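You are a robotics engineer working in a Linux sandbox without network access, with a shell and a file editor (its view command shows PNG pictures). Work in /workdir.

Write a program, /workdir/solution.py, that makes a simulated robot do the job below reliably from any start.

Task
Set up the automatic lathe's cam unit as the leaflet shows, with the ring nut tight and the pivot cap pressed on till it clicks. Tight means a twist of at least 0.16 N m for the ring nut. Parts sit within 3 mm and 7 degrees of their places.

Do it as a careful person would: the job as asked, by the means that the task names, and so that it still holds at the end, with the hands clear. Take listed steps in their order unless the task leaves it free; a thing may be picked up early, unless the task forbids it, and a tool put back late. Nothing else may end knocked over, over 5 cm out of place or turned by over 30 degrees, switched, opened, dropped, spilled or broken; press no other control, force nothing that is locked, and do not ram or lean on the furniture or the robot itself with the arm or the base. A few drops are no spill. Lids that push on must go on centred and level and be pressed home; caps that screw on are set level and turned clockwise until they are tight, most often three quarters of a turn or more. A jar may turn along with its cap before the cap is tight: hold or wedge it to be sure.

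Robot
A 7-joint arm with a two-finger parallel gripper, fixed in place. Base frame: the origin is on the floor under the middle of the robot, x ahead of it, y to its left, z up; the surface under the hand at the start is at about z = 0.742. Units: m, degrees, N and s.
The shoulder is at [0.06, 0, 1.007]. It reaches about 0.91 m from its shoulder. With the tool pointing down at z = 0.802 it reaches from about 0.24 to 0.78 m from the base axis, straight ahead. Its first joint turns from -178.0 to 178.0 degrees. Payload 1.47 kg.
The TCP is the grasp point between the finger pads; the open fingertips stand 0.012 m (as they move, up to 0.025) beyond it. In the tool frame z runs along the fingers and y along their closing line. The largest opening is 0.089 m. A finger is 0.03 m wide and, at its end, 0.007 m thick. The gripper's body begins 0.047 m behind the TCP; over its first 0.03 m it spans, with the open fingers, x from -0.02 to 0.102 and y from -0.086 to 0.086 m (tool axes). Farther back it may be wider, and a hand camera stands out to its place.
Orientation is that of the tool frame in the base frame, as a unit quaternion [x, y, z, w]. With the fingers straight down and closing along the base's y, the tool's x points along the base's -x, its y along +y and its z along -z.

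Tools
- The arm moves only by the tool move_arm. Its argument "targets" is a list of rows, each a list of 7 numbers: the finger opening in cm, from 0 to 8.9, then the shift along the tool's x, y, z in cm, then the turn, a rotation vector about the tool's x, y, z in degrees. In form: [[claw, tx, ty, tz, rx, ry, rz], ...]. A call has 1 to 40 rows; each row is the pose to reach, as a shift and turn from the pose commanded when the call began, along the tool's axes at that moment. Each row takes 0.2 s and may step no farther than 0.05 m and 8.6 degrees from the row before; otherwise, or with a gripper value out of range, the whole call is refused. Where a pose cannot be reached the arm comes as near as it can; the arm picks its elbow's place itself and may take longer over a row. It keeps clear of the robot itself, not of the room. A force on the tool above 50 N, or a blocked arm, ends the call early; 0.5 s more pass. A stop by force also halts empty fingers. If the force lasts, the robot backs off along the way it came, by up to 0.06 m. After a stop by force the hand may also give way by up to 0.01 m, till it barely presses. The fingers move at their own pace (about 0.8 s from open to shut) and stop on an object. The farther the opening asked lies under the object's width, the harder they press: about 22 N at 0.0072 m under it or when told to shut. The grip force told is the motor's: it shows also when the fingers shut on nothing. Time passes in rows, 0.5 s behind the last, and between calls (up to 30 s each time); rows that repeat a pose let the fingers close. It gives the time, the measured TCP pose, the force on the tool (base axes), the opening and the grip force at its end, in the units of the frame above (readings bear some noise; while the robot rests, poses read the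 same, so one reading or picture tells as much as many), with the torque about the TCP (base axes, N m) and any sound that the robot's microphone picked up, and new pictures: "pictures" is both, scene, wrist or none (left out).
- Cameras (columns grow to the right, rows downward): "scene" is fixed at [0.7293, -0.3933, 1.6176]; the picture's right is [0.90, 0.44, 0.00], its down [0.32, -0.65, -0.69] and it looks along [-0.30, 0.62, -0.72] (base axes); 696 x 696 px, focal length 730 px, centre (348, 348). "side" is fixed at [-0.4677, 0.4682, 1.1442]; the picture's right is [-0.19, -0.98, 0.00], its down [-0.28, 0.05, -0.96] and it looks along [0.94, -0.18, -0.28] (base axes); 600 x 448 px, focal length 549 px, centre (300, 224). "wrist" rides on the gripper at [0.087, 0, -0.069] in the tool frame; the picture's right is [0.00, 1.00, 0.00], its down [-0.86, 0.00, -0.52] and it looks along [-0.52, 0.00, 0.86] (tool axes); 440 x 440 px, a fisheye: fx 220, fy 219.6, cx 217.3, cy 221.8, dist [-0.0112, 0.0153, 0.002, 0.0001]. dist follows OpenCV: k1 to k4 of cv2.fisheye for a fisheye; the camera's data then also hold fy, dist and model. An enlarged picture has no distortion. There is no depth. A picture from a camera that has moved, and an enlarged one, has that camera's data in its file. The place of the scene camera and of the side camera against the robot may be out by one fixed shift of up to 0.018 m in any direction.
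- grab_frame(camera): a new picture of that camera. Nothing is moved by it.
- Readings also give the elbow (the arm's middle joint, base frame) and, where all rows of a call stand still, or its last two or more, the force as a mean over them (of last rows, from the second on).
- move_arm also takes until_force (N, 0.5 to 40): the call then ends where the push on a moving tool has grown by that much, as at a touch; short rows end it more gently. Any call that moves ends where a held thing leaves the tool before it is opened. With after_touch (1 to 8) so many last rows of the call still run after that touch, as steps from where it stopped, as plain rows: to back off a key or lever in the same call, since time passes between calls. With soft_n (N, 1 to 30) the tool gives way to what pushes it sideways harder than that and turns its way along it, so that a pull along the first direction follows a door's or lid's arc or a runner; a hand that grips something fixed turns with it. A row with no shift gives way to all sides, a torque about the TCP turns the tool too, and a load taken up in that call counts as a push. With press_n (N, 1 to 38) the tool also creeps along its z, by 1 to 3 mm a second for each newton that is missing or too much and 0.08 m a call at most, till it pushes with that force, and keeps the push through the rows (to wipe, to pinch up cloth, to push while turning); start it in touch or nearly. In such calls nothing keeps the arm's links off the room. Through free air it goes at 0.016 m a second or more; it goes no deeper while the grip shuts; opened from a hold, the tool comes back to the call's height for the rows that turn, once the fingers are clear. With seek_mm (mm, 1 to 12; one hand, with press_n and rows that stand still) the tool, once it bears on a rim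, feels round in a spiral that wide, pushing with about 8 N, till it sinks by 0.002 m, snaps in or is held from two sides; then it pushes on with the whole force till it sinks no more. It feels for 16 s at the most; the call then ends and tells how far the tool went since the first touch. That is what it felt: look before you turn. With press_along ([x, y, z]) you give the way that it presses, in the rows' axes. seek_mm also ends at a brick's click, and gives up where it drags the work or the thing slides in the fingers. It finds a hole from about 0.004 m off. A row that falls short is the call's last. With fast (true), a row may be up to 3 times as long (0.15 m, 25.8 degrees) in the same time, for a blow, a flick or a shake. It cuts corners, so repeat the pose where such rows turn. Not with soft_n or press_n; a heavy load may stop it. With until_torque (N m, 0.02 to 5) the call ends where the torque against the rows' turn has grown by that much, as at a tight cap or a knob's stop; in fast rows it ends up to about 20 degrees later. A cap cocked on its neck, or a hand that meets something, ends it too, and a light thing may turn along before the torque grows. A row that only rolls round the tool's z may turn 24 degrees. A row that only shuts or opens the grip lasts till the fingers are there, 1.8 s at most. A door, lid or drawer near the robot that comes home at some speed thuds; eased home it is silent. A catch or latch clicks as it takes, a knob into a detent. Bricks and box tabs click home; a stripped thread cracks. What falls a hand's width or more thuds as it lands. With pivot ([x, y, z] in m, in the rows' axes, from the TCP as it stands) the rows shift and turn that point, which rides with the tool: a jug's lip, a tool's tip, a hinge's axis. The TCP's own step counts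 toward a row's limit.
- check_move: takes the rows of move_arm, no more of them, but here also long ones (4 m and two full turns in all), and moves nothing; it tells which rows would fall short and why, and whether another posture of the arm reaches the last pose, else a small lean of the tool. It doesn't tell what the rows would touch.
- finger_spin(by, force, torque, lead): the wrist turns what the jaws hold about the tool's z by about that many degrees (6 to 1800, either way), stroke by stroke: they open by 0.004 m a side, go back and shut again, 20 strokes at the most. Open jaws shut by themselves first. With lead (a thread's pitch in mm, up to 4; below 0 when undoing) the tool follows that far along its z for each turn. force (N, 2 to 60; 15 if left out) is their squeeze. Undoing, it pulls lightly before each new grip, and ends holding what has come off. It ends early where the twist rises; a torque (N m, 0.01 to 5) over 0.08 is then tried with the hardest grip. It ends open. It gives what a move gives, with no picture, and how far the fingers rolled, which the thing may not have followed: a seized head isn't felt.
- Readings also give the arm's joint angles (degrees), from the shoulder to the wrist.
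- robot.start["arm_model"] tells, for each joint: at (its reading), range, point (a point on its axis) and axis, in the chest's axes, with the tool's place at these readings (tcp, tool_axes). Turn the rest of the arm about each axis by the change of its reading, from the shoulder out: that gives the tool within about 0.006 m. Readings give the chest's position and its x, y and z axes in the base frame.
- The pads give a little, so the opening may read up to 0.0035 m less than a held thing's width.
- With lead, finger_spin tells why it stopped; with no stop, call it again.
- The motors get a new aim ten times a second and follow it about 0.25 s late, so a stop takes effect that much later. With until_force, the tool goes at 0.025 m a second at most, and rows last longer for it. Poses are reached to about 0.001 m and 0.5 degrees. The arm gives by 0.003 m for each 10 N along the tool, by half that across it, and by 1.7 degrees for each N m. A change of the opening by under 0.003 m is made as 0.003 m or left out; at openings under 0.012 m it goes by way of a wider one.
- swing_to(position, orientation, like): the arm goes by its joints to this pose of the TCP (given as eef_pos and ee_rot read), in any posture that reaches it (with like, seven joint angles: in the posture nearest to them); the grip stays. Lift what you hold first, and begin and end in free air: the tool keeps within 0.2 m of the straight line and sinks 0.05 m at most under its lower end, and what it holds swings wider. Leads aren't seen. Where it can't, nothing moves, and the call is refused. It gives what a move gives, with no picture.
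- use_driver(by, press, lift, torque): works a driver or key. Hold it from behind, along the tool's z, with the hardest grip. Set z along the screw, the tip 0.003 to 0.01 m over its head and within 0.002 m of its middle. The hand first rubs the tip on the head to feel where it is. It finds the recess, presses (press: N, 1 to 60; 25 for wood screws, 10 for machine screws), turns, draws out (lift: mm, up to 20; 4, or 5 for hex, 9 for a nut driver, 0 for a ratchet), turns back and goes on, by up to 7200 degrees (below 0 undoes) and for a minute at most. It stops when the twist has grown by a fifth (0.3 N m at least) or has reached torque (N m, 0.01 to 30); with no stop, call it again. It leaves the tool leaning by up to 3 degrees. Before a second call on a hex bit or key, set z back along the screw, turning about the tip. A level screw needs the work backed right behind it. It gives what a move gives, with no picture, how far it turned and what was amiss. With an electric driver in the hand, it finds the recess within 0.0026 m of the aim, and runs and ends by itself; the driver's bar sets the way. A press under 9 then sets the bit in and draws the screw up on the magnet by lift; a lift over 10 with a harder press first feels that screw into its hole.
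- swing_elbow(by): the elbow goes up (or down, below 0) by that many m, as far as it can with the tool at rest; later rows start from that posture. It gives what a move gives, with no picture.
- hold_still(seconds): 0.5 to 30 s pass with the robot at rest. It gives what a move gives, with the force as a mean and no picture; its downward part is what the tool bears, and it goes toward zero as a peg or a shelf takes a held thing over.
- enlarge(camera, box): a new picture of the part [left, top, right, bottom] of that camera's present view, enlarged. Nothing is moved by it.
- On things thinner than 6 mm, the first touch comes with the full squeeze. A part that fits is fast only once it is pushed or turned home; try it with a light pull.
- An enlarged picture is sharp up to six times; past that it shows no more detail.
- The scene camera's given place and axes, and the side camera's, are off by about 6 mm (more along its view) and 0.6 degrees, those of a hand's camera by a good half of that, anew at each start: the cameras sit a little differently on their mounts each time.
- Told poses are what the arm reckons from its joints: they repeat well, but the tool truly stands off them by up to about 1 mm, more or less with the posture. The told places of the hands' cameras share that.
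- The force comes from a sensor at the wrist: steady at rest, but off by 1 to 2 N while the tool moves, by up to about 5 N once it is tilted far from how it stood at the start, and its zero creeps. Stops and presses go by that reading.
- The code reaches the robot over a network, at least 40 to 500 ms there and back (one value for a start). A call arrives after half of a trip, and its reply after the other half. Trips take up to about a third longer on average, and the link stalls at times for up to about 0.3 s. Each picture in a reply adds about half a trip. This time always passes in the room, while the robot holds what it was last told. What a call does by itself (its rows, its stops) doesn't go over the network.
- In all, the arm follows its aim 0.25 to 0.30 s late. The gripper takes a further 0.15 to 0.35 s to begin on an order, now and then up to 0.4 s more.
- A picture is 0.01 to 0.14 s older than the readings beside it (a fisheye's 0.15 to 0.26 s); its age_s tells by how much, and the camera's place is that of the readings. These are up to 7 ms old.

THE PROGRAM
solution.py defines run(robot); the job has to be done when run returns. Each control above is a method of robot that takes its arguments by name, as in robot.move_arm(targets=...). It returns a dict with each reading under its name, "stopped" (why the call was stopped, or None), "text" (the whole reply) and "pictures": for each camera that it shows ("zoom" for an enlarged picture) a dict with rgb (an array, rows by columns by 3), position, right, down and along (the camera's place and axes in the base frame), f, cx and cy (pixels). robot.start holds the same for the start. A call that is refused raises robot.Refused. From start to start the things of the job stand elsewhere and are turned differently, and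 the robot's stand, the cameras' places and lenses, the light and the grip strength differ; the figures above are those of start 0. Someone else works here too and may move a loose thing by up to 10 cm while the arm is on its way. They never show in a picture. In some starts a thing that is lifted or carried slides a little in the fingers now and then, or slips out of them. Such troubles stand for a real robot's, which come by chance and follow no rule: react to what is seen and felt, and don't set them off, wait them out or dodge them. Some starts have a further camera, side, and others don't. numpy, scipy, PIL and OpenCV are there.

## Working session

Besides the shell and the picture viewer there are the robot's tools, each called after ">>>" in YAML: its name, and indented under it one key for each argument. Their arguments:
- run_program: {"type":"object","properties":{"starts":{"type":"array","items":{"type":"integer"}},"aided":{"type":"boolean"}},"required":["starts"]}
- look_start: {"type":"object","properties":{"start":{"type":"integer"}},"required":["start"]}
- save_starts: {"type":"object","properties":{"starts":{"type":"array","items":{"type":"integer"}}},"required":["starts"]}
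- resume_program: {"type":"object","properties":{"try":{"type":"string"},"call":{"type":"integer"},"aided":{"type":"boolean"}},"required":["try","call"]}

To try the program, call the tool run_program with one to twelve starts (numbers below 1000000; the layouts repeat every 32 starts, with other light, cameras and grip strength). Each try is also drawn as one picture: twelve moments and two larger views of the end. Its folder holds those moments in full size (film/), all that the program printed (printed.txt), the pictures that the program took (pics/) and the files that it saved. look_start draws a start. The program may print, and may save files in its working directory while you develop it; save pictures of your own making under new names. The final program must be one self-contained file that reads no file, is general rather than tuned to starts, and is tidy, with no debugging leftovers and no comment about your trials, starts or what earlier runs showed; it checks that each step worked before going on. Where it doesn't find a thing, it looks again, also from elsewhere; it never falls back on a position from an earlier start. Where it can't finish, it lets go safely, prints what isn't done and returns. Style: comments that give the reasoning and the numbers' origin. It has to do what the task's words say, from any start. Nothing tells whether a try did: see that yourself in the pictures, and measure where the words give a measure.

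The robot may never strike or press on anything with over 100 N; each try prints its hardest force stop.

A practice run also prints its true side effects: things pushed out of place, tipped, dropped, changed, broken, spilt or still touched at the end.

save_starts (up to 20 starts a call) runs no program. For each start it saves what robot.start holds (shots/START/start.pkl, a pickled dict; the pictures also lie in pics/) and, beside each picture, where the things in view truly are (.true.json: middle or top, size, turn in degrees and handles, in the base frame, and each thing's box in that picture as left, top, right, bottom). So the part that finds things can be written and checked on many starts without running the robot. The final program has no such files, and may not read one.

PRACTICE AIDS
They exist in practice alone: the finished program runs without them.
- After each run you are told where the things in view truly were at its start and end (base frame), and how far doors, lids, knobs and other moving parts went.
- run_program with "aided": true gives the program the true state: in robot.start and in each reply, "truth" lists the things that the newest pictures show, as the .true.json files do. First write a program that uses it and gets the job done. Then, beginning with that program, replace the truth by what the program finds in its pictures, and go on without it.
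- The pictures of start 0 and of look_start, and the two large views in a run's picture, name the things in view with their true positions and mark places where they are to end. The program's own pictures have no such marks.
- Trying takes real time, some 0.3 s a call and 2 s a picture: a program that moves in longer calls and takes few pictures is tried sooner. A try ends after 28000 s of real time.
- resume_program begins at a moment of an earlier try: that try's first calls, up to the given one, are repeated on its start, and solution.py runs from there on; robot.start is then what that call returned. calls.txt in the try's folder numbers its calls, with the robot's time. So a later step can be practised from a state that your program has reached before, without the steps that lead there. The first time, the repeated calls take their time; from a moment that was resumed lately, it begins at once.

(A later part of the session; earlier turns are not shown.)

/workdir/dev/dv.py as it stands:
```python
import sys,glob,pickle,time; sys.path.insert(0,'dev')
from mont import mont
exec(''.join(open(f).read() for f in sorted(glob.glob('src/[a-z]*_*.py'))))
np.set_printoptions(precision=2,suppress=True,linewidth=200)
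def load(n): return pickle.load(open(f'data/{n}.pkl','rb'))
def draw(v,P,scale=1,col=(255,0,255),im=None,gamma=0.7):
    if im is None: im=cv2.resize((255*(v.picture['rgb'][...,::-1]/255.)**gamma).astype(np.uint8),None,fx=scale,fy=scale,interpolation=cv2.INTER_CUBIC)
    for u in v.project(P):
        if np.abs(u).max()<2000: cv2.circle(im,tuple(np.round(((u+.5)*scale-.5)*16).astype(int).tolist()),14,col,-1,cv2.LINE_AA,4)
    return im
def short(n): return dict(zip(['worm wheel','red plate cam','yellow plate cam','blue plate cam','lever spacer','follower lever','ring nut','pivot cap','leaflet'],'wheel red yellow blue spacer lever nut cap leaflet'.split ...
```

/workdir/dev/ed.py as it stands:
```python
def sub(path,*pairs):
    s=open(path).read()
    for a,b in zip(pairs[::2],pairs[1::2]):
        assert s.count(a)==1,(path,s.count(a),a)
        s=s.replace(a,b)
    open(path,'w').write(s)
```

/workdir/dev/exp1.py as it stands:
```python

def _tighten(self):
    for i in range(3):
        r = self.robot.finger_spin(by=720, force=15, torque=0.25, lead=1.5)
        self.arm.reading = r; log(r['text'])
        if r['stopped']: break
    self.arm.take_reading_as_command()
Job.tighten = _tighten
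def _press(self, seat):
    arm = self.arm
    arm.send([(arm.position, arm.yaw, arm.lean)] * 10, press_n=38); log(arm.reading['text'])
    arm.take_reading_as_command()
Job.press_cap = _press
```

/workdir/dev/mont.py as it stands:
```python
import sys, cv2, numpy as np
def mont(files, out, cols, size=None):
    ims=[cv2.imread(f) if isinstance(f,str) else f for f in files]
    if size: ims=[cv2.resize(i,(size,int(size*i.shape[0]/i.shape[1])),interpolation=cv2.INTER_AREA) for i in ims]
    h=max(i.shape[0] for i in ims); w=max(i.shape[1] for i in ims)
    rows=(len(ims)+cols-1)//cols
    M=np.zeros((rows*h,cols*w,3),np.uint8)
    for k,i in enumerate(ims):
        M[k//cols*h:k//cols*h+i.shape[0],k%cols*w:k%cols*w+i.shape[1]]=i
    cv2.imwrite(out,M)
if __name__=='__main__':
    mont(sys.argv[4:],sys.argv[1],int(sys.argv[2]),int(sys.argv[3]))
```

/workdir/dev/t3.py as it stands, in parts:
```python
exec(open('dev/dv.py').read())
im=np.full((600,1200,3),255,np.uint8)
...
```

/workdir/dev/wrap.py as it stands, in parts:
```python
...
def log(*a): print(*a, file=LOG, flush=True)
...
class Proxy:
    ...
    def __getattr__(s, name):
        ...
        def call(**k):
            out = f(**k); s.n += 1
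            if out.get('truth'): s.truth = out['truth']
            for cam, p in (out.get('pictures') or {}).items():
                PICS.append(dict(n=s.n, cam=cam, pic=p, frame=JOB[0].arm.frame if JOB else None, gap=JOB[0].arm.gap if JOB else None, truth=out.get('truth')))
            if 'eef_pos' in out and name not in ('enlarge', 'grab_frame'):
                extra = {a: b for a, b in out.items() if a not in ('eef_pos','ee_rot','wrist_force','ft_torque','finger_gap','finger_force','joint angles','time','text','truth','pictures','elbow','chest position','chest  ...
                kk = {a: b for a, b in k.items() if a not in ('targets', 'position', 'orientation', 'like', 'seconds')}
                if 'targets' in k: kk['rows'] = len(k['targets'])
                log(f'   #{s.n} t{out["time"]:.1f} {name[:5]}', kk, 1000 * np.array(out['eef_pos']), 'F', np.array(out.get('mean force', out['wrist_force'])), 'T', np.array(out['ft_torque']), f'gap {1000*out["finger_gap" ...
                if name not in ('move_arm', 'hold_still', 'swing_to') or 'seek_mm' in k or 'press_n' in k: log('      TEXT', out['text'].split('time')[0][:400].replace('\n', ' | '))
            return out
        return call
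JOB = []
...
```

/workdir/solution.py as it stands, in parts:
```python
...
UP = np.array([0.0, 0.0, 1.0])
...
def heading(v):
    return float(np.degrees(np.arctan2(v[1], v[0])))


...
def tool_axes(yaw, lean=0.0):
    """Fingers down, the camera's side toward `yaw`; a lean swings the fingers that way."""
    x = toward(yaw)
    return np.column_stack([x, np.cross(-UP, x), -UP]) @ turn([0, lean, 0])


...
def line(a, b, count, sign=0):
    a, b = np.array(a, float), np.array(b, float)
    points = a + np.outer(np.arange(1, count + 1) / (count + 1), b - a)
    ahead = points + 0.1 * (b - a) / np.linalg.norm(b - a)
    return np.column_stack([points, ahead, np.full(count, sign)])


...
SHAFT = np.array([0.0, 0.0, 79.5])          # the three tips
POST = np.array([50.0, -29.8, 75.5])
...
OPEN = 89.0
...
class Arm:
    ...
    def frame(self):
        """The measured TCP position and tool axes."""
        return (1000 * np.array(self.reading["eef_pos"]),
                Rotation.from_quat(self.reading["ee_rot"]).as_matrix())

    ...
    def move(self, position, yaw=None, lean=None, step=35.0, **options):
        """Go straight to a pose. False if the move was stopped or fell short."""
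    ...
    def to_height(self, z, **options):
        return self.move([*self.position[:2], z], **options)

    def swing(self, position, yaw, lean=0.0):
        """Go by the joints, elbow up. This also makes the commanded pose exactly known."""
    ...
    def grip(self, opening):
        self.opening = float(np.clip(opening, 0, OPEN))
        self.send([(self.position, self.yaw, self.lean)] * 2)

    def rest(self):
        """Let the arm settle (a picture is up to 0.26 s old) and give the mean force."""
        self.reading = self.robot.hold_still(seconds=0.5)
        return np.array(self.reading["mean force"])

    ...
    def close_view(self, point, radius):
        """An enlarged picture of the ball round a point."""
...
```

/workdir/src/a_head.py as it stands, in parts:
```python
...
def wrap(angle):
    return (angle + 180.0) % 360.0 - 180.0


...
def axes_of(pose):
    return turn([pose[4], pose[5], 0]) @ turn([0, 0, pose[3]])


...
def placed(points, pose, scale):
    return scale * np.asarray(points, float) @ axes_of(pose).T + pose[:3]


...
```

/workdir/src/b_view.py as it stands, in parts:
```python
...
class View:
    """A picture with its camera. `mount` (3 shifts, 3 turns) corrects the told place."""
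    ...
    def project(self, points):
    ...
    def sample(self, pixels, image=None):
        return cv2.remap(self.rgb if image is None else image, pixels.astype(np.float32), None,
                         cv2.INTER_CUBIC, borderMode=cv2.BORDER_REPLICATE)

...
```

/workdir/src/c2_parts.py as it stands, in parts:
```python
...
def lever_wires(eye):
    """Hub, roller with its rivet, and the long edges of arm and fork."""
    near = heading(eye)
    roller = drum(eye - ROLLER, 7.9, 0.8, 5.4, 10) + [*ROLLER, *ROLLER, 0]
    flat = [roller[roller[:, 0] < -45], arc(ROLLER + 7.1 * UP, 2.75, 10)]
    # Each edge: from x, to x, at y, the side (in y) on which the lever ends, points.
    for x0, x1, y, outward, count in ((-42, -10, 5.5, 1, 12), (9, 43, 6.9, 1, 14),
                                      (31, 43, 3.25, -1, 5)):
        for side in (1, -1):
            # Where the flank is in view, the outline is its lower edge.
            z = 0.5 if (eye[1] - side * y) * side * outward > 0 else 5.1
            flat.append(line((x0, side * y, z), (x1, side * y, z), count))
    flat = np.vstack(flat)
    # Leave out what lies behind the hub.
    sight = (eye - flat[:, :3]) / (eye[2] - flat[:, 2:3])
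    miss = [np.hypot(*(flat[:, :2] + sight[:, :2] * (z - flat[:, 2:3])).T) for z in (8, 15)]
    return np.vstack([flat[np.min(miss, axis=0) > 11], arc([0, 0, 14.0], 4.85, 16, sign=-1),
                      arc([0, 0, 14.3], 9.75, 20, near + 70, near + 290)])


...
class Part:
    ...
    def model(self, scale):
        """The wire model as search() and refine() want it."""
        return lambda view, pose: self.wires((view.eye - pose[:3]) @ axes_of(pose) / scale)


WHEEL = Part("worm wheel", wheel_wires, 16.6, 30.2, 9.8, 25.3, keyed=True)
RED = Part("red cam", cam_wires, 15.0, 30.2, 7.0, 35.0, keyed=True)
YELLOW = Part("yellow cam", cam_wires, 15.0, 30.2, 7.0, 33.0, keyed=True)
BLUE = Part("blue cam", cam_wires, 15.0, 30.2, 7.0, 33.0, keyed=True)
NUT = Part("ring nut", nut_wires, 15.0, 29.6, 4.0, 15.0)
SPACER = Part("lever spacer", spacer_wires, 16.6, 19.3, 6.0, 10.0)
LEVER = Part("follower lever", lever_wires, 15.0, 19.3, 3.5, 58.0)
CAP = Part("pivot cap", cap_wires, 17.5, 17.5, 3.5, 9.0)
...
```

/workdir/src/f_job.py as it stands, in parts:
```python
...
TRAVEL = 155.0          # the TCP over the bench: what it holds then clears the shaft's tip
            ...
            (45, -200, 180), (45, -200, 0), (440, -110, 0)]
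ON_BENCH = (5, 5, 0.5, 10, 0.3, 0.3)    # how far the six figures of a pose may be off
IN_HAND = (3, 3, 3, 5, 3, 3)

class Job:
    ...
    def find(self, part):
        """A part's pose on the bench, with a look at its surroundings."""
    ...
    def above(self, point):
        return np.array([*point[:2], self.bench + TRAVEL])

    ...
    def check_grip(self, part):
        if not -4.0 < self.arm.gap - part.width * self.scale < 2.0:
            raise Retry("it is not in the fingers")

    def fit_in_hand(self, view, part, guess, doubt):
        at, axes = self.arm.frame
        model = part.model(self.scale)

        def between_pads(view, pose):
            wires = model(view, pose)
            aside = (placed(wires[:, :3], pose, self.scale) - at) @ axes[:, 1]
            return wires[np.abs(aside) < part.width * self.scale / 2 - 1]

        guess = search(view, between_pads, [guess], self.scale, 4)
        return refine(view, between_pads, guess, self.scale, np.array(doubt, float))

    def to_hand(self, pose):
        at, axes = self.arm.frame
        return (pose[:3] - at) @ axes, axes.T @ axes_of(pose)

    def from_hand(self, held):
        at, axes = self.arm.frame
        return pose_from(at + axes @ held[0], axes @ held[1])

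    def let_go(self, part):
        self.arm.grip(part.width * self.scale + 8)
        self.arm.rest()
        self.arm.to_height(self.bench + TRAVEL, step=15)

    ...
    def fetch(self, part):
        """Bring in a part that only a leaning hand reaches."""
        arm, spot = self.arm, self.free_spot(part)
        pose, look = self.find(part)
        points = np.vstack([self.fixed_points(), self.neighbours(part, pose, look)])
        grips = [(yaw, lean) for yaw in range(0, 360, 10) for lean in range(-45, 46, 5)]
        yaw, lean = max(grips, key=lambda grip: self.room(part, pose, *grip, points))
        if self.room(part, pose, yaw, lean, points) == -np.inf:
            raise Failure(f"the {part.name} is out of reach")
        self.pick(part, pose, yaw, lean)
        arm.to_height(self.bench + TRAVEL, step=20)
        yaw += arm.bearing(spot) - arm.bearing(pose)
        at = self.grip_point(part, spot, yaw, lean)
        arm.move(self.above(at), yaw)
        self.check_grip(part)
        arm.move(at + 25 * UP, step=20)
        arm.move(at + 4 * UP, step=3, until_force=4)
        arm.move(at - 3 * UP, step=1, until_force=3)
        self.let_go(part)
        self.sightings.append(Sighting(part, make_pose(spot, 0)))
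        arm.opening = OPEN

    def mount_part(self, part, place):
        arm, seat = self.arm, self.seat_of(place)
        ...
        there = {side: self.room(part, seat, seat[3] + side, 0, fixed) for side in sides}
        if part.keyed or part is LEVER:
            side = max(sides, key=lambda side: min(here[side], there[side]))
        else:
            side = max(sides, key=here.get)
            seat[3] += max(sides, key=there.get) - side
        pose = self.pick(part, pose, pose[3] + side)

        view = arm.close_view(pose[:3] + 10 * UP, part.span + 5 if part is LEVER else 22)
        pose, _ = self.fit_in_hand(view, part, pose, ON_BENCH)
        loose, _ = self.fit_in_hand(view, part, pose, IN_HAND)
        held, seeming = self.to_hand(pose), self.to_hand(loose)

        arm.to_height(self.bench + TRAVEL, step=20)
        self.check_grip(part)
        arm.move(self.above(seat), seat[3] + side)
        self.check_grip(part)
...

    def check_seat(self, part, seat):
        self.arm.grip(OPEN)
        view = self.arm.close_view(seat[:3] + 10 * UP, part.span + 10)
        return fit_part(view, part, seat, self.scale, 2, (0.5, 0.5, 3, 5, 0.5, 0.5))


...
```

```bash
cd /workdir && cat > dev/lg.sh <<'E'
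#!/bin/bash
# lg.sh RUN_DIR_PATTERN from to : compact log between call numbers
f=$(ls -d runs/$1 | head -1)/log.txt
awk -v a=${2:-0} -v b=${3:-99999} '/^   #/{n=substr($1,2)+0} n>=a && n<=b' $f | sed -E "s/ +/ /g; s/'//g; s/\[ /\[/g; s/ \]/\]/g; s/until_force/uf/; s/rows: /r/" | cut -c1-${4:-260}
E
chmod +x dev/lg.sh; dev/lg.sh '009*' 30 62; grep -v '^   #' runs/009_start4/log.txt | grep -v 'look\[' | sed -E "s/ +/ /g" | grep -v -e '^> pick' -e '^< pick' -e 'mount_part None' | tail -n +12 | cut -c1-330
```

```text
 #30 t41.8 hold_ {} [448.7 332.9 949.9] F [0.12 0.13 -0.18] T [-0.02 0.04 -0.01] gap 88.8/0 q3,7 7,88 
< look look[worm wheel [553. 422.], follower lever [414. 192.], follower lever [589. 270.], ring nut [590. 358.]] 
 #32 t44.1 move_ {r7} [601.8 168.3 949.9] F [0.2 -0.1 -0.3] T [0.02 0.03 0.] gap 88.8/0 q3,7 -6,63 {"joints allow a turn about the tools z of": [120.0, -250.0]}
 #33 t45.1 hold_ {} [601.5 168.1 950.2] F [0. -0.01 -0.19] T [0.01 0. -0.01] gap 88.8/0 q3,7 -6,63 
< look look[follower lever [562. 121.], follower lever [591. 270.]] 
> mount_part worm wheel shaft
 #35 t48.3 move_ {r11} [552.9 421.8 890.2] F [0. 0. -0.4] T [0.01 0. 0.] gap 88.8/0 q3,7 13,5 {"joints allow a turn about the tools z of": [190.0, -190.0]}
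 #36 t49.4 hold_ {} [552.5 421.6 889.9] F [-0.04 -0.18 -0.28] T [0.02 0. 0.] gap 88.8/0 q3,7 13,5 
< look look[worm wheel [555. 425.], yellow cam [391. 536.], ring nut [589. 355.]] 
 #38 t50.7 hold_ {} [552.5 421.6 889.9] F [-0.04 -0.21 -0.26] T [0.07 -0.02 0.] gap 88.8/0 q3,7 13,5 
< fit_on_bench ([554.16 423.94 734.89 285.16 -0.12 0.09] 0.85) pic12
> pick worm wheel [554.16 423.94 734.89 285.16 -0.12 0.09] 395.16
 #40 t52.2 move_ {r1} [553.8 423.3 890.4] F [-0.2 -0.1 0.] T [0.01 -0.03 -0.01] gap 45.1/0 q3,7 12,10 {"joints allow a turn about the tools z of": [180.0, -200.0]}
 #41 t54.2 move_ {r7} [554.6 423.9 800.] F [0.3 0.3 0.] T [-0.03 0.03 -0.01] gap 45.1/0 q3,7 11,10 {"joints allow a turn about the tools z of": [190.0, -200.0]}
 #42 t55.3 hold_ {} [554.1 423.3 798.8] F [-0.1 -0.19 -0.29] T [0.03 -0.02 0.] gap 45.1/0 q3,7 11,10 
< fit_on_bench ([554.2 424.47 735.42 645.26 -0.06 0.13] 0.89) pic13
 #44 t58.1 move_ {uf: 5, r10} [554. 423.9 769.7] F [0. 0.1 -0.3] T [-0.02 0.01 0.] gap 45.1/0 q3,7 11,11 {"joints allow a turn about the tools z of": [190.0, -200.0]}
 #45 t60.2 move_ {r2} [554. 424.2 770.] F [0.03 0.17 -0.09] T [-0.02 -0.01 0.] gap 31.2/28 q3,7 11,11 {"joints allow a turn about the tools z of": [190.0, -200.0]}
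 #46 t61.3 hold_ {} [553.9 424.2 770.] F [0.08 -0.05 -0.2] T [0. -0.02 0.] gap 31.2/28 q3,7 11,11 
< pick [554.2 424.47 735.42 645.26 -0.06 0.13] 
 #47 t62.4 hold_ {} [554. 424.2 770.] F [0.14 -0.12 -0.23] T [-0.02 0. 0.] gap 31.2/28 q3,7 11,11 
< fit_in_hand ([554.6 424.22 735.73 645.01 -0.12 0.18] 0.69) hand ([0.5 0.33 34.27] R[-110.38 0.01 0.22]) pic14
< fit_in_hand ([554.6 424.22 735.74 645.02 -0.12 0.19] 0.69) hand ([0.51 0.33 34.26] R[-110.37 0.01 0.22]) pic14
 #49 t64.6 move_ {r7} [553.6 424.1 890.4] F [0. 0. -2.3] T [0.01 0.01 -0.01] gap 31.2/28 q3,7 12,10 {"joints allow a turn about the tools z of": [180.0, -200.0]}
 #50 t66.2 move_ {r4} [454.7 400. 889.9] F [0.1 -0.1 -1.8] T [0.02 0.01 -0.01] gap 31.2/27 q3,7 19,-12 {"joints allow a turn about the tools z of": [200.0, -190.0]}
 #51 t67.3 hold_ {} [454.9 400.2 889.8] F [0.14 -0.21 -1.84] T [0.05 0. -0.01] gap 31.2/27 q3,7 19,-11 
< fit_in_hand ([455.55 400.69 855.37 -47.71 -0.15 0.1] 0.72) hand ([0.67 0.32 34.43] R[-110.38 0.08 0.28]) pic15
> thread worm wheel shaft [454.65 400.53 753.94 312.89 0. 0.] 110 ([0.67 0.32 34.44] R[-110.39 0.08 0.27])
 #53 t68.4 move_ {r2} [453.8 399.9 870.3] F [0.2 -0.2 -1.9] T [0.04 0.02 -0.01] gap 31.2/28 q3,7 19,-11 {"joints allow a turn about the tools z of": [200.0, -190.0]}
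 #54 t69.5 hold_ {} [453.8 399.9 870.7] F [0.07 -0.22 -1.87] T [0.04 0.04 0.] gap 31.2/27 q3,7 19,-11 
 #55 t74.1 move_ {uf: 5, r20} [454.3 399.9 830.8] F [0. 0.3 -1.8] T [0.01 -0.01 -0.01] gap 31.2/28 q3,7 18,-10 {"joints allow a turn about the tools z of": [230.0, -190.0]}
 #56 t78.5 move_ {uf: 5, r19} [454.4 399.6 792.9] F [0.1 -0.1 -1.8] T [0.03 0.03 0.] gap 31.2/28 q3,7 17,-9 {"joints allow a turn about the tools z of": [230.0, -190.0]}
 #57 t80.9 move_ {uf: 4, r8} [454.1 399.8 788.7] F [0.2 0.2 -1.6] T [0. 0.03 0.] gap 31.2/28 q3,7 17,-9 {stopped: "stopped in row 8: the force on the tool changed by as much as was asked; the commanded pose now lies on the rows line, as far along as the tool g
 #58 t82.0 hold_ {} [454.3 399.9 788.6] F [0.16 -0.11 -1.79] T [0.02 0.01 0.] gap 31.2/28 q3,7 17,-9 
< thread 0.22 
 #59 t83.4 move_ {r2} [454.3 399.9 788.6] F [0.1 -0.12 -0.45] T [0.03 0.03 0.] gap 38.7/0 q3,7 17,-9 {"joints allow a turn about the tools z of": [230.0, -190.0]}
 #60 t84.5 hold_ {} [454.4 399.9 788.6] F [0.1 -0.14 -0.17] T [0.05 0.02 0.] gap 38.7/0 q3,7 17,-9 
 #61 t86.5 move_ {r7} [454.1 399.6 890.9] F [0.1 -0.3 -0.2] T [0.03 0.01 -0.01] gap 38.7/0 q3,7 20,-12 {"joints allow a turn about the tools z of": [200.0, -190.0]}
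> check_seat worm wheel [454.65 400.53 753.94 312.89 0. 0.]
 #62 t88.3 move_ {r2} [453.7 399.6 890.2] F [0.06 -0.22 -0.35] T [0.03 0.04 0.] gap 88.3/0 q3,7 20,-12 {"joints allow a turn about the tools z of": [200.0, -190.0]}
< fit_on_bench ([228.05 554.34 734.51 226.17 -0.27 0.11] 0.98) pic18
< fit_on_bench ([228.04 554.5 734.89 586.12 -0.27 0.58] 0.97) pic19
< fit_in_hand ([228.92 554.37 735.2 586.56 -0.07 0.37] 1.00) hand ([ 1.32 0.24 32. ] R[-149.77 -0.19 0.41]) pic20
< fit_in_hand ([228.99 554.4 735.26 586.57 -0.04 0.31] 1.00) hand ([ 1.4 0.23 31.94] R[-149.76 -0.18 0.35]) pic20
< fit_in_hand ([454.12 400.86 858.46 -47.02 -0.3 -0.16] 1.00) hand ([ 1.05 0. 31.74] R[-149.69 -0.16 0.42]) pic21
> thread red cam shaft [454.65 400.53 770.92 312.89 0. 0. ] 150 ([ 0.97 0.01 31.8 ] R[-149.7 -0.17 0.48])
< thread 0.17 
> check_seat red cam [454.65 400.53 770.92 312.89 0. 0. ]
< check_seat ([454.59 399.99 770.5 673.09 0.28 -0.01] 0.69) pic22
> mount_part yellow cam shaft
< fit_on_bench ([390.58 534.77 734.76 364.65 -0.12 0.07] 1.00) pic24
< fit_on_bench ([390.87 534.82 734.73 724.67 -0.4 0.07] 0.99) pic25
< fit_in_hand ([390.56 535.37 735.24 724.87 -0.25 0.03] 1.00) hand ([ 0.29 -0.32 31.86] R[-89.75 0.05 0.25]) pic26
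< fit_in_hand ([390.56 535.42 735.29 724.87 -0.21 0.03] 1.00) hand ([ 0.35 -0.32 31.81] R[-89.75 0.05 0.2 ]) pic26
< fit_in_hand ([454.12 400.37 858.63 -46.79 0.01 0.3 ] 1.00) hand ([ 0.12 0.23 31.87] R[-89.71 0.11 0.26]) pic27
> thread yellow cam shaft [454.65 400.53 786.27 312.89 0. 0. ] 90 ([ 0.06 0.23 31.92] R[-89.71 0.11 0.3 ])
< thread -0.29 
> check_seat yellow cam [454.65 400.53 786.27 312.89 0. 0. ]
< check_seat ([454.51 400.01 786.14 695.27 -0.08 0.03] 0.72) pic28
> mount_part blue cam shaft
< fit_on_bench ([282.86 338.33 734.53 219.38 -0.17 0.31] 0.97) pic30
< fit_on_bench ([282.9 338.57 734.68 579.44 -0.01 0.5 ] 0.97) pic31
< fit_in_hand ([284.11 338.47 734.74 579.63 0. 0.29] 1.00) hand ([ 1.31 0.22 31.96] R[-139.68 -0. 0.29]) pic32
< fit_in_hand ([284.15 338.47 734.77 579.64 0. 0.25] 1.00) hand ([ 1.35 0.22 31.93] R[-139.67 -0. 0.25]) pic32
< fit_in_hand ([454.76 401.27 858.47 -46.97 -0.5 0.03] 1.00) hand ([ 1.01 0.15 31.43] R[-139.56 -0.03 0.42]) pic33
> thread blue cam shaft [454.65 400.53 801.62 312.89 0. 0. ] 140 ([ 0.97 0.15 31.46] R[-139.57 -0.03 0.45])
< thread -0.18 
> check_seat blue cam [454.65 400.53 801.62 312.89 0. 0. ]
< check_seat ([454.41 400.42 800.9 672.78 -0.52 -0.12] 0.84) pic34
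> mount_part ring nut shaft
< fit_on_bench ([589.52 357.04 735.27 25.57 -0.03 0.17] 0.91) pic36
< fit_on_bench ([589.34 356.84 734.68 23.71 -0.49 0.38] 0.93) pic37
< fit_in_hand ([589.1 356.31 734.87 24.26 -0.83 1.04] 0.98) hand ([-0.28 0.13 28.63] R[-21.38 0.16 1.31]) pic38
< fit_in_hand ([588.87 356.1 734.65 24.33 -1.02 1.39] 1.00) hand ([-0.59 0.12 28.85] R[-21.32 0.28 1.7 ]) pic38
< fit_in_hand ([454.2 399.66 861.21 21.97 -0.75 1.18] 0.98) hand ([-0.49 0.19 28.69] R[-20.95 0.11 1.31]) pic39
> thread ring nut shaft [454.65 400.53 816.97 382.89 0. 0. ] 20 ([-0.18 0.2 28.46] R[-21.02 -0.01 0.92])
< thread 10.57 
 TEXT 
time: 292.8
eef_pos: [0.4544, 0.3999, 0.8525]
ee_rot: [0.931, 0.365, -0.005, 0.003]
wrist_force: [0.3, 0.3, -0.5]
mean force: [0.3, 0.35, -0.46]
ft_torque: [-0.06, 0.04, -0.02]
finger_gap: 0.0448
finger_force: 0.0
joint angles: [30.1, 25.9, 17.5, 103.1, -9.6, 52.9, 9.0]
elbow: [0.2021, 0.101, 1.2489]
chest position: [-0.0001, -0.0001, 1.0069]
chest axes: [[1.0, 0.0, 0.0], [0.0, 1.0, 0.0], [0.0, 0.0, 1.0]]
fingers rolled: 720.0
strokes: 6
 TEXT 
time: 344.2
eef_pos: [0.4543, 0.4001, 0.8502]
ee_rot: [0.932, 0.362, -0.002, 0.005]
wrist_force: [0.2, 0.2, -0.4]
mean force: [-0.25, 0.34, -0.32]
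ft_torque: [-0.05, 0.04, -0.03]
finger_gap: 0.0448
finger_force: 0.0
joint angles: [30.3, 26.0, 17.4, 103.4, -10.1, 52.4, 9.8]
elbow: [0.2019, 0.1009, 1.248]
chest position: [-0.0001, -0.0001, 1.0069]
chest axes: [[1.0, 0.0, 0.0], [0.0, 1.0, 0.0], [0.0, 0.0, 1.0]]
fingers rolled: 720.0
strokes: 6
 TEXT 
time: 396.4
eef_pos: [0.4546, 0.4008, 0.8476]
ee_rot: [0.934, 0.358, -0.001, 0.006]
wrist_force: [-0.2, 0.1, 0.0]
mean force: [0.13, 0.08, -0.15]
ft_torque: [-0.04, -0.03, -0.04]
finger_gap: 0.0448
finger_force: 0.1
joint angles: [30.5, 26.3, 17.2, 103.5, -10.2, 52.0, 10.3]
elbow: [0.203, 0.1021, 1.2471]
chest position: [-0.0001, -0.0001, 1.0069]
chest axes: [[1.0, 0.0, 0.0], [0.0, 1.0, 0.0], [0.0, 0.0, 1.0]]
fingers rolled: 720.0
strokes: 6
> check_seat ring nut [454.65 400.53 816.97 382.89 0. 0. ]
< check_seat ([454.45 399.64 817.23 383.01 0.3 -0.02] 0.84) pic40
> mount_part lever spacer post
< fit_on_bench ([309.78 445.61 735.48 91.75 0.3 -0.17] 0.97) pic42
< fit_on_bench ([310.4 446.35 736.47 90.1 0.08 -0.02] 0.96) pic43
< fit_in_hand ([311.83 446.6 737.18 83.03 -0.06 0.15] 0.96) hand ([ 1.87 -0. 28.42] R[21.02 0.97 0. ]) pic44
< fit_in_hand ([312.03 446.97 737.79 91.57 -1.21 0.68] 0.91) hand ([ 2.29 0.01 27.81] R[29.57 0.9 1.27]) pic44
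< fit_in_hand ([467.13 341.08 861.38 -37.27 1.09 -0.97] 0.87) hand ([ 1.61 -0.01 28.94] R[29.88 1.22 1.39]) pic45
> thread lever spacer post [467.13 342.3 753.94 322.89 0. 0. ] 330 ([ 1.19 -0.03 29.56] R[21.32 1.31 0.12])
< thread 1.20 
> check_seat lever spacer [467.13 342.3 753.94 322.89 0. 0. ]
< check_seat ([467.68 340.42 757.75 323.65 -0.86 0.01] 0.70) pic46
> mount_part follower lever post
< fit_on_bench ([600.88 278.14 734.19 38.39 0.13 0.2 ] 0.81) pic48
< fit_on_bench ([601.22 278.33 735.21 38.24 0.06 0.19] 0.82) pic49
< fit_in_hand ([601.77 277.1 735.44 37.06 0.09 0.32] 0.68) hand ([-0.06 -0.28 30.06] R[-1.22 1.03 0.29]) pic50
< fit_in_hand ([602.33 277.3 735.94 37.4 0.14 0.2 ] 0.68) hand ([ 0.51 -0.08 29.56] R[-0.88 0.99 0.17]) pic50
< fit_in_hand ([465.13 343.69 857.88 -47.91 0.81 -0.77] 0.90) hand ([-1.81 -0.14 32.1 ] R[-1. 1.42 0.82]) pic51
> thread follower lever post [467.13 342.3 770.92 312.89 0. 0. ] 0 ([-2.37 -0.34 32.6 ] R[-1.33 1.45 0.94])
< thread 54.58 
> check_seat follower lever [467.13 342.3 770.92 312.89 0. 0. ]
< check_seat ([466.3 340.98 771.5 312.92 -0.49 -1.22] 0.20) pic52
> mount_part follower lever post
< fit_on_bench ([561.18 110.75 734.56 265.07 0.01 0.53] 0.87) pic55
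< fit_on_bench ([561.6 111.21 735.07 265.1 0.32 0.51] 0.85) pic56
< fit_in_hand ([562.67 111.16 735.51 265.79 0.18 0.33] 0.81) hand ([-1.18 -0.17 31.18] R[ 0.57 -0.78 0.86]) pic57
< fit_in_hand ([562.69 111.07 735.6 265.78 0.1 0.02] 0.82) hand ([-1.1 -0.2 31.09] R[ 0.56 -0.46 0.81]) pic57
< fit_in_hand ([464.78 344.8 856.24 -46.28 1.48 -0.37] 0.88) hand ([-3.44 -0.08 33.61] R[0.84 1.02 1.72]) pic58
> thread follower lever post [467.13 342.3 786.27 312.89 0. 0. ] 0 ([-3.53 -0.05 33.7 ] R[0.86 0.7 1.77])
< thread 38.72 
> check_seat follower lever [467.13 342.3 786.27 312.89 0. 0. ]
< check_seat ([465.67 342.36 785.93 312.11 0.1 -0.28] 0.37) pic59
> mount_part follower lever post
< fit_on_bench ([408.42 199.53 734.14 120.68 0.15 0.34] 0.87) pic61
< fit_on_bench ([409.4 199.17 734.31 120.47 -0.38 0.51] 0.80) pic62
< fit_in_hand ([409.75 198.04 733.42 120.38 -1.01 0.34] 0.74) hand ([ 0.71 0.52 30.28] R[-0.28 1.06 -0.22]) pic63
< fit_in_hand ([410.92 196.27 731.67 120.41 -1.87 0.43] 0.72) hand ([-1.38 0.62 32.06] R[-0.25 1.58 0.48]) pic63
< fit_in_hand ([468.13 340.42 860.08 -46.98 -0.13 -1.47] 0.87) hand ([ 1.71 0.1 29.95] R[-0.22 1.13 -0.29]) pic64
> thread follower lever post [467.13 342.3 801.62 312.89 0. 0. ] 0 ([ 3.8 0. 28.17] R[-0.25 0.61 -0.99])
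< thread 37.11 
> check_seat follower lever [467.13 342.3 801.62 312.89 0. 0. ]
< check_seat ([465.88 341.08 802.69 312.76 0.01 -0.27] 0.31) pic65
> mount_part pivot cap post
< fit_on_bench ([223.82 385.61 735.12 91.04 -0.16 0.08] 0.97) pic72
< fit_on_bench ([223.94 385.65 735.02 89.58 -0.09 -0.03] 0.99) pic73
< fit_in_hand ([223.92 386.28 735.35 88.35 -0.15 -0.06] 1.00) hand ([ 2.41 0.05 26.34] R[17. 0.43 -0.12]) pic74
< fit_in_hand ([223.92 386.27 735.34 88.05 -0.14 -0.09] 1.00) hand ([ 2.4 0.06 26.35] R[16.69 0.41 -0.14]) pic74
< fit_in_hand ([468.64 344.49 864.32 50.39 -0.71 -0.28] 1.00) hand ([ 2.93 0.21 25.79] R[7.21 0.42 0.33]) pic75
> thread pivot cap post [467.13 342.3 816.97 62.89 0. 0. ] 340 ([ 2.94 0.21 25.79] R[7.52 0.45 0.34])
< thread 39.34 
 TEXT 
time: 610.5
eef_pos: [0.4766, 0.3538, 0.8807]
ee_rot: [0.929, 0.368, 0.032, 0.0]
wrist_force: [-0.9, 1.5, 37.2]
mean force: [-2.09, -0.09, 30.16]
ft_torque: [0.07, 0.21, 0.02]
finger_gap: 0.0176
finger_force: 20.8
joint angles: [7.2, 21.6, 36.9, 109.6, -18.2, 50.8, 9.8]
elbow: [0.2021, 0.0501, 1.264]
joints allow a turn about the tool's z of: [180.0, -210.0]
chest position: [-0.0005, -0.0004, 1.007]
chest axes: [[1.0, 0.0, 0.0006], [0.0, 1.0, 0.0004], [-0.0006, -0.0004, 1.0]]
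> check_seat pivot cap [467.13 342.3 816.97 62.89 0. 0. ]
< check_seat ([467.27 343.46 817.48 62.83 -0.09 -0.54] 0.40) pic76
UNIT [454.65 400.53 750.87 312.89 0. 0. ] 1.0232244589719444
```

View /workdir/runs/009_start4/film.png

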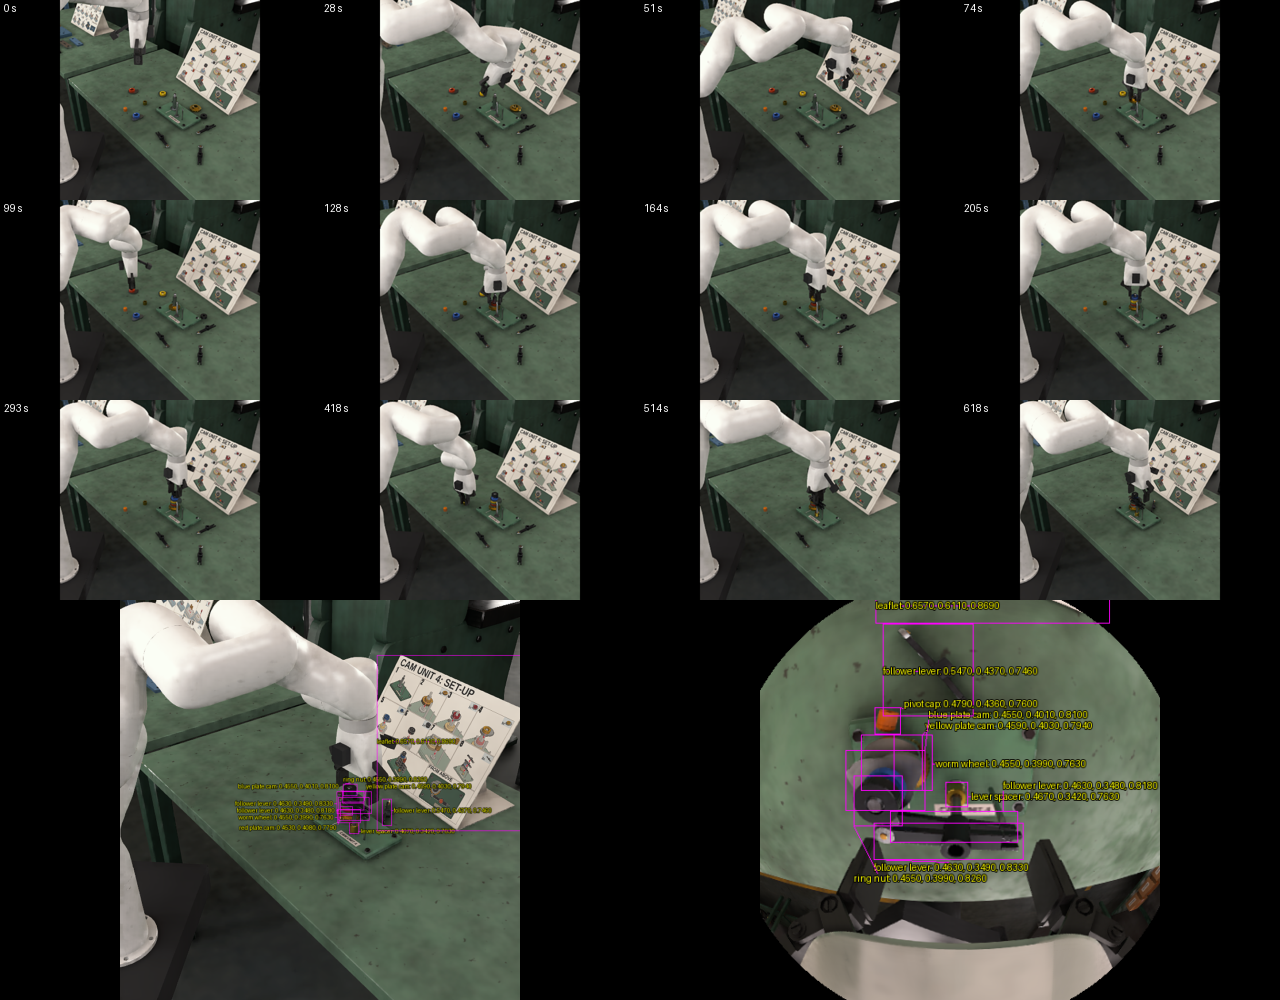

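```bash
cd /workdir && python3 - <<'E'
import sys; sys.path.insert(0,'dev')
from ed import sub
sub('dev/wrap.py',"and b is not None}","and b is not None and not a.startswith('joints')}\n                if 'stopped' in extra: extra['stopped'] = extra['stopped'].replace('the force on the tool changed by as much as was asked', 'FORCE').split('; the commanded')[0]")
E
cat > dev/sh.py <<'E'
# sh.py RUNPATTERN cols size pic numbers... : pictures with the fitted wires
exec(open('dev/dv.py').read())
def loadrun(p): return pickle.load(open(sorted(glob.glob(f'runs/{p}'))[0]+'/out.pkl','rb'))
PARTS={p.name:p for p in (WHEEL,RED,YELLOW,BLUE,NUT,SPACER,LEVER,CAP)}
if __name__=='__main__':
    D=loadrun(sys.argv[1]); cols,size=int(sys.argv[2]),int(sys.argv[3]); ims=[]
    for k in sys.argv[4:]:
        d=D['pics'][int(k.rstrip('r'))]; v=View(d['pic'],D['mount']); sc=size/v.size[0]
        im=draw(v,np.zeros((0,3)),sc,gamma=0.55)
        if not k.endswith('r'):
          for (name,pn,out,args),col in zip(d.get('fits',[])[::-1],[(255,0,255),(0,255,255)]):
            if out is not None: draw(v,placed(PARTS[pn].model(D['scale'])(v,out[0])[:,:3],out[0],D['scale']),sc,col,im)
        cv2.putText(im,k,(5,20),0,.6,(255,255,255),2); ims.append(cv2.resize(im,(size,size)))
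    while len(ims)%cols: ims.append(0*ims[0])
    cv2.imwrite('view/sh.png',np.vstack([np.hstack(ims[i:i+cols]) for i in range(0,len(ims),cols)]))
E
python3 dev/sh.py '009*' 3 480 38 44 50 51 63 40; grep -n -B12 -m1 TEXT runs/009_start4/log.txt | cut -c1-230
```

```text
196-< fit_in_hand ([588.87 356.1  734.65  24.33  -1.02   1.39] 1.00) hand ([-0.59  0.12 28.85] R[-21.32   0.28   1.7 ]) pic38
197-   #168 t233.8 move_ {'rows': 7} [589.1 356.8 890.5] F [ 0.3 -0.2 -0.9] T [ 0.02  0.05 -0.02] gap 30.1/27 q3,7 14,-6 {"joints allow a turn about the tool's z of": [200.0, -180.0]}
198-   #169 t235.4 move_ {'rows': 5} [454.4 399.9 890.2] F [ 0.6 -0.3 -0.9] T [ 0.02  0.09 -0.02] gap 30.1/27 q3,7 18,8 {"joints allow a turn about the tool's z of": [180.0, -210.0]}
199-   #170 t236.5 hold_ {} [454.5 400.1 889.9] F [ 0.42  0.03 -0.77] T [-0.02  0.09 -0.01] gap 30.1/28 q3,7 18,7 
200-< fit_in_hand ([454.2  399.66 861.21  21.97  -0.75   1.18] 0.98) hand ([-0.49  0.19 28.69] R[-20.95   0.11   1.31]) pic39
201-> thread ring nut shaft [454.65 400.53 816.97 382.89   0.     0.  ] 20 ([-0.18  0.2  28.46] R[-21.02  -0.01   0.92])
202-   #172 t237.9 move_ {'rows': 3} [454.9 400.4 865.1] F [ 0.4 -0.2 -0.7] T [ 0.03  0.05 -0.01] gap 30.1/27 q3,7 17,8 {"joints allow a turn about the tool's z of": [180.0, -210.0]}
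203-   #173 t239.0 hold_ {} [454.8 400.4 864.9] F [ 0.35 -0.09 -0.84] T [ 0.    0.04 -0.02] gap 30.1/28 q3,7 17,8 
204-   #174 t240.9 move_ {'until_force': 5, 'rows': 8} [454.2 399.8 856. ] F [ 0.6  0.  -0.1] T [-0.08  0.11 -0.02] gap 30.1/28 q3,7 17,8 {'stopped': "stopped in row 7: the force on the tool changed by as much as was asked; the co
205-   #175 t242.0 hold_ {} [454.2 399.8 856. ] F [ 0.12 -1.62  0.21] T [-0.1   0.06 -0.01] gap 30.1/27 q3,7 17,8 
206-< thread 10.57 
207-   #176 t292.8 finge {'by': 720, 'force': 15, 'torque': 0.25, 'lead': 1.5} [454.4 399.9 852.5] F [ 0.3   0.35 -0.46] T [-0.06  0.04 -0.02] gap 44.8/0 q3,7 18,9 {'fingers rolled': 720.0, 'strokes': 6}
208:      TEXT 
```

View /workdir/view/sh.png

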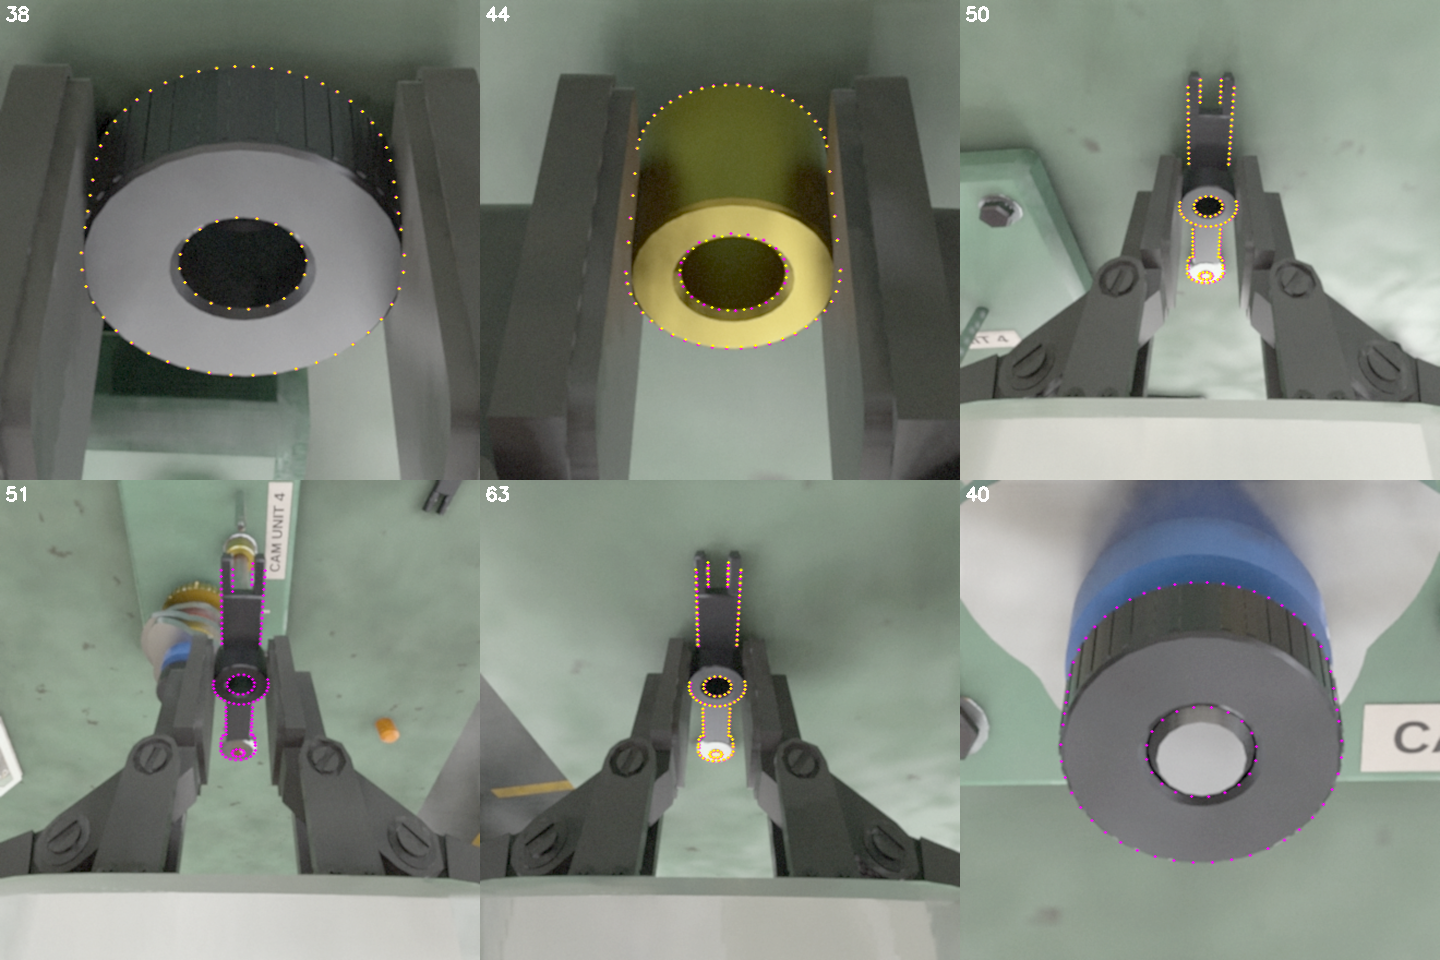

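```bash
cd /workdir && cat > /tmp/a.py <<'E'
exec(open('dev/sh.py').read().split("if __name__")[0])
D=loadrun('009*'); s=D['scale']
# profile along the lever's axis and along a prong, at the arm's top and at its bottom
for k in (48,49,50,55,56,57,61,62):
    d=D['pics'][k]; v=View(d['pic'],D['mount']); pose=d['fits'][0][2][0]; e=(v.eye-pose[:3])@axes_of(pose)
    o=[]
    for y,lo,hi in ((0,22,38),(5,38,52),(-5,38,52)):
      for z in (0,5.1):
        x=np.arange(lo,hi,.05); P=np.array([[(a,y+dy,z) for a in x] for dy in(-.5,0,.5)]); c=v.sample(v.project(placed(P,pose,s))).mean(0)
        g=gaussian_filter1d(c[:,1]-c[:,0],5,order=1); o.append(x[g.argmax()])
    print(k,e.round(),np.array(o))
E
python3 /tmp/a.py; python3 dev/sh.py '009*' 2 600 48r 49
```

```text
48 [ 73. -16. 224.] [29.6  30.65 42.8  43.5  42.95 43.6 ]
49 [ 87.  -0. 126.] [29.   31.35 43.85 45.55 42.5  44.3 ]
50 [87.  3. 97.] [37.35 33.3  44.15 46.35 43.9  46.15]
55 [-39.  80. 226.] [32.5  30.8  44.95 43.55 44.8  43.35]
56 [ 87.  -2. 129.] [29.95 32.3  43.45 45.15 43.5  45.15]
57 [87. -3. 99.] [30.15 33.3  43.45 45.6  43.6  45.7 ]
61 [ -5. -87. 224.] [31.4  30.95 43.8  43.25 44.35 43.15]
62 [ 88.   2. 124.] [34.   36.2  42.2  44.1  42.45 45.8 ]
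```

View /workdir/view/sh.png

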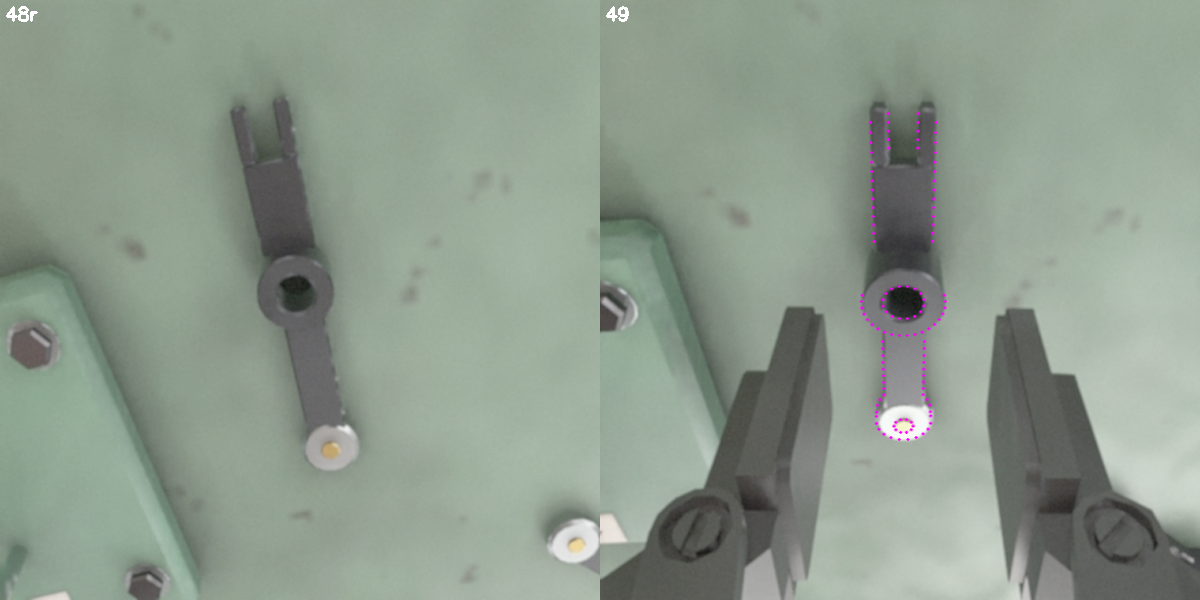

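```bash
cd /workdir && python3 - <<'E'
import sys; sys.path.insert(0,'dev')
from ed import sub
sub('src/c2_parts.py','''    flat = np.vstack(flat)
''','''    for x, y0, y1 in ((30.2, -2.8, 2.8), (43.5, 3.8, 6.4), (43.5, -6.4, -3.8)):
        z = 0.5 if eye[0] > x else 5.1
        flat.append(line((x, y0, z), (x, y1, z), 4))
    flat = np.vstack(flat)
''','and the long edges of arm and fork','and the edges of arm and fork')
s=open('src/f_job.py').read()
a=s.index('        view = arm.close_view(pose[:3] + 10 * UP, part.span + 5 if'); b=s.index('    def check_seat')
s=s[:a]+'''        self.held = self.to_hand(self.fit_in_hand(part, pose, ON_BENCH)[0])
        arm.to_height(self.bench + TRAVEL, step=20)
        self.check_grip(part)
        arm.move(self.above(seat), seat[3] + side)
        self.check_grip(part)
        self.thread(part, place, seat, side)
        if part is NUT:
            self.tighten()
        if part is CAP:
            self.press_cap(seat)
        self.let_go(part)
        self.check_seat(part, seat)
        self.stacks[place].append(part)

    def thread(self, part, place, seat, side):
        arm = self.arm
        now = self.to_hand(self.fit_in_hand(part, self.from_hand(self.held), IN_HAND)[0])
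        self.held = now
        yaw = seat[3] + side
        if part.keyed or part is LEVER:
            yaw += wrap(seat[3] - heading((tool_axes(yaw) @ self.held[1])[:, 0]))
        at = seat[:3] - tool_axes(yaw) @ self.held[0]
        tip = placed(SHAFT if place == "shaft" else POST, self.unit, self.scale)
        arm.move(at + (tip[2] - seat[2] + 8) * UP, yaw, step=10)
        arm.rest()
        floor = max(at[2] - 3, tip[2] - 47 + 1)
        if arm.move(at + 5 * UP, step=2, until_force=5):
            arm.to_height(floor, step=1, until_force=4)
        force = arm.rest()
        return arm.frame[0][2] - at[2]

    def tighten(self):
        pass

    def press_cap(self, seat):
        pass

'''+s[b:]
open('src/f_job.py','w').write(s)
sub('src/f_job.py','''    def fit_in_hand(self, view, part, guess, doubt):
''','''    def fit_in_hand(self, part, guess, doubt):
        view = self.arm.close_view(guess[:3] + 8 * UP, 50 if part is LEVER else 24)
''','IN_HAND = (3, 3, 3, 5, 3, 3)','IN_HAND = (5, 5, 0.02, 5, 2, 2)','ON_BENCH = (5, 5, 0.5, 10, 0.3, 0.3)','ON_BENCH = (5, 5, 0.02, 10, 0.05, 0.05)',
'''        arm.opening = OPEN
        pose, look = self.find(part)
''','''        arm.grip(OPEN)
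        arm.swing(self.above(arm.position) + 20 * UP, arm.yaw)
        pose, look = self.find(part)
''')
sub('dev/exp1.py','by=720','by=1800',"self.arm.reading = r; log(r['text'])","self.arm.reading = r; log(r['text'].split('strokes')[1])","; log(arm.reading['text'])","")
sub('dev/wrap.py',"                if name not in ('move_arm', 'hold_still', 'swing_to') or 'seek_mm' in k or 'press_n' in k: log('      TEXT', out['text'].split('time')[0][:400].replace('\\n', ' | '))\n","")
E
cat src/*.py dev/wrap.py dev/exp1.py > solution.py
cat > dev/sm.sh <<'E'
#!/bin/bash
# sm.sh RUNPATTERN regex : matching log lines
for d in $(ls -dv runs/$1); do echo "== $d"; grep -E "$2" $d/log.txt | sed -E "s/ +/ /g; s/'//g; s/\[ /\[/g; s/ \]/\]/g; s/until_force/uf/; s/rows: /r/; s/< fit_in_hand \(\[[^]]*\]/IH/" | cut -c1-${3:-300}; done
E
chmod +x dev/sm.sh
```

```text
(no output)
```

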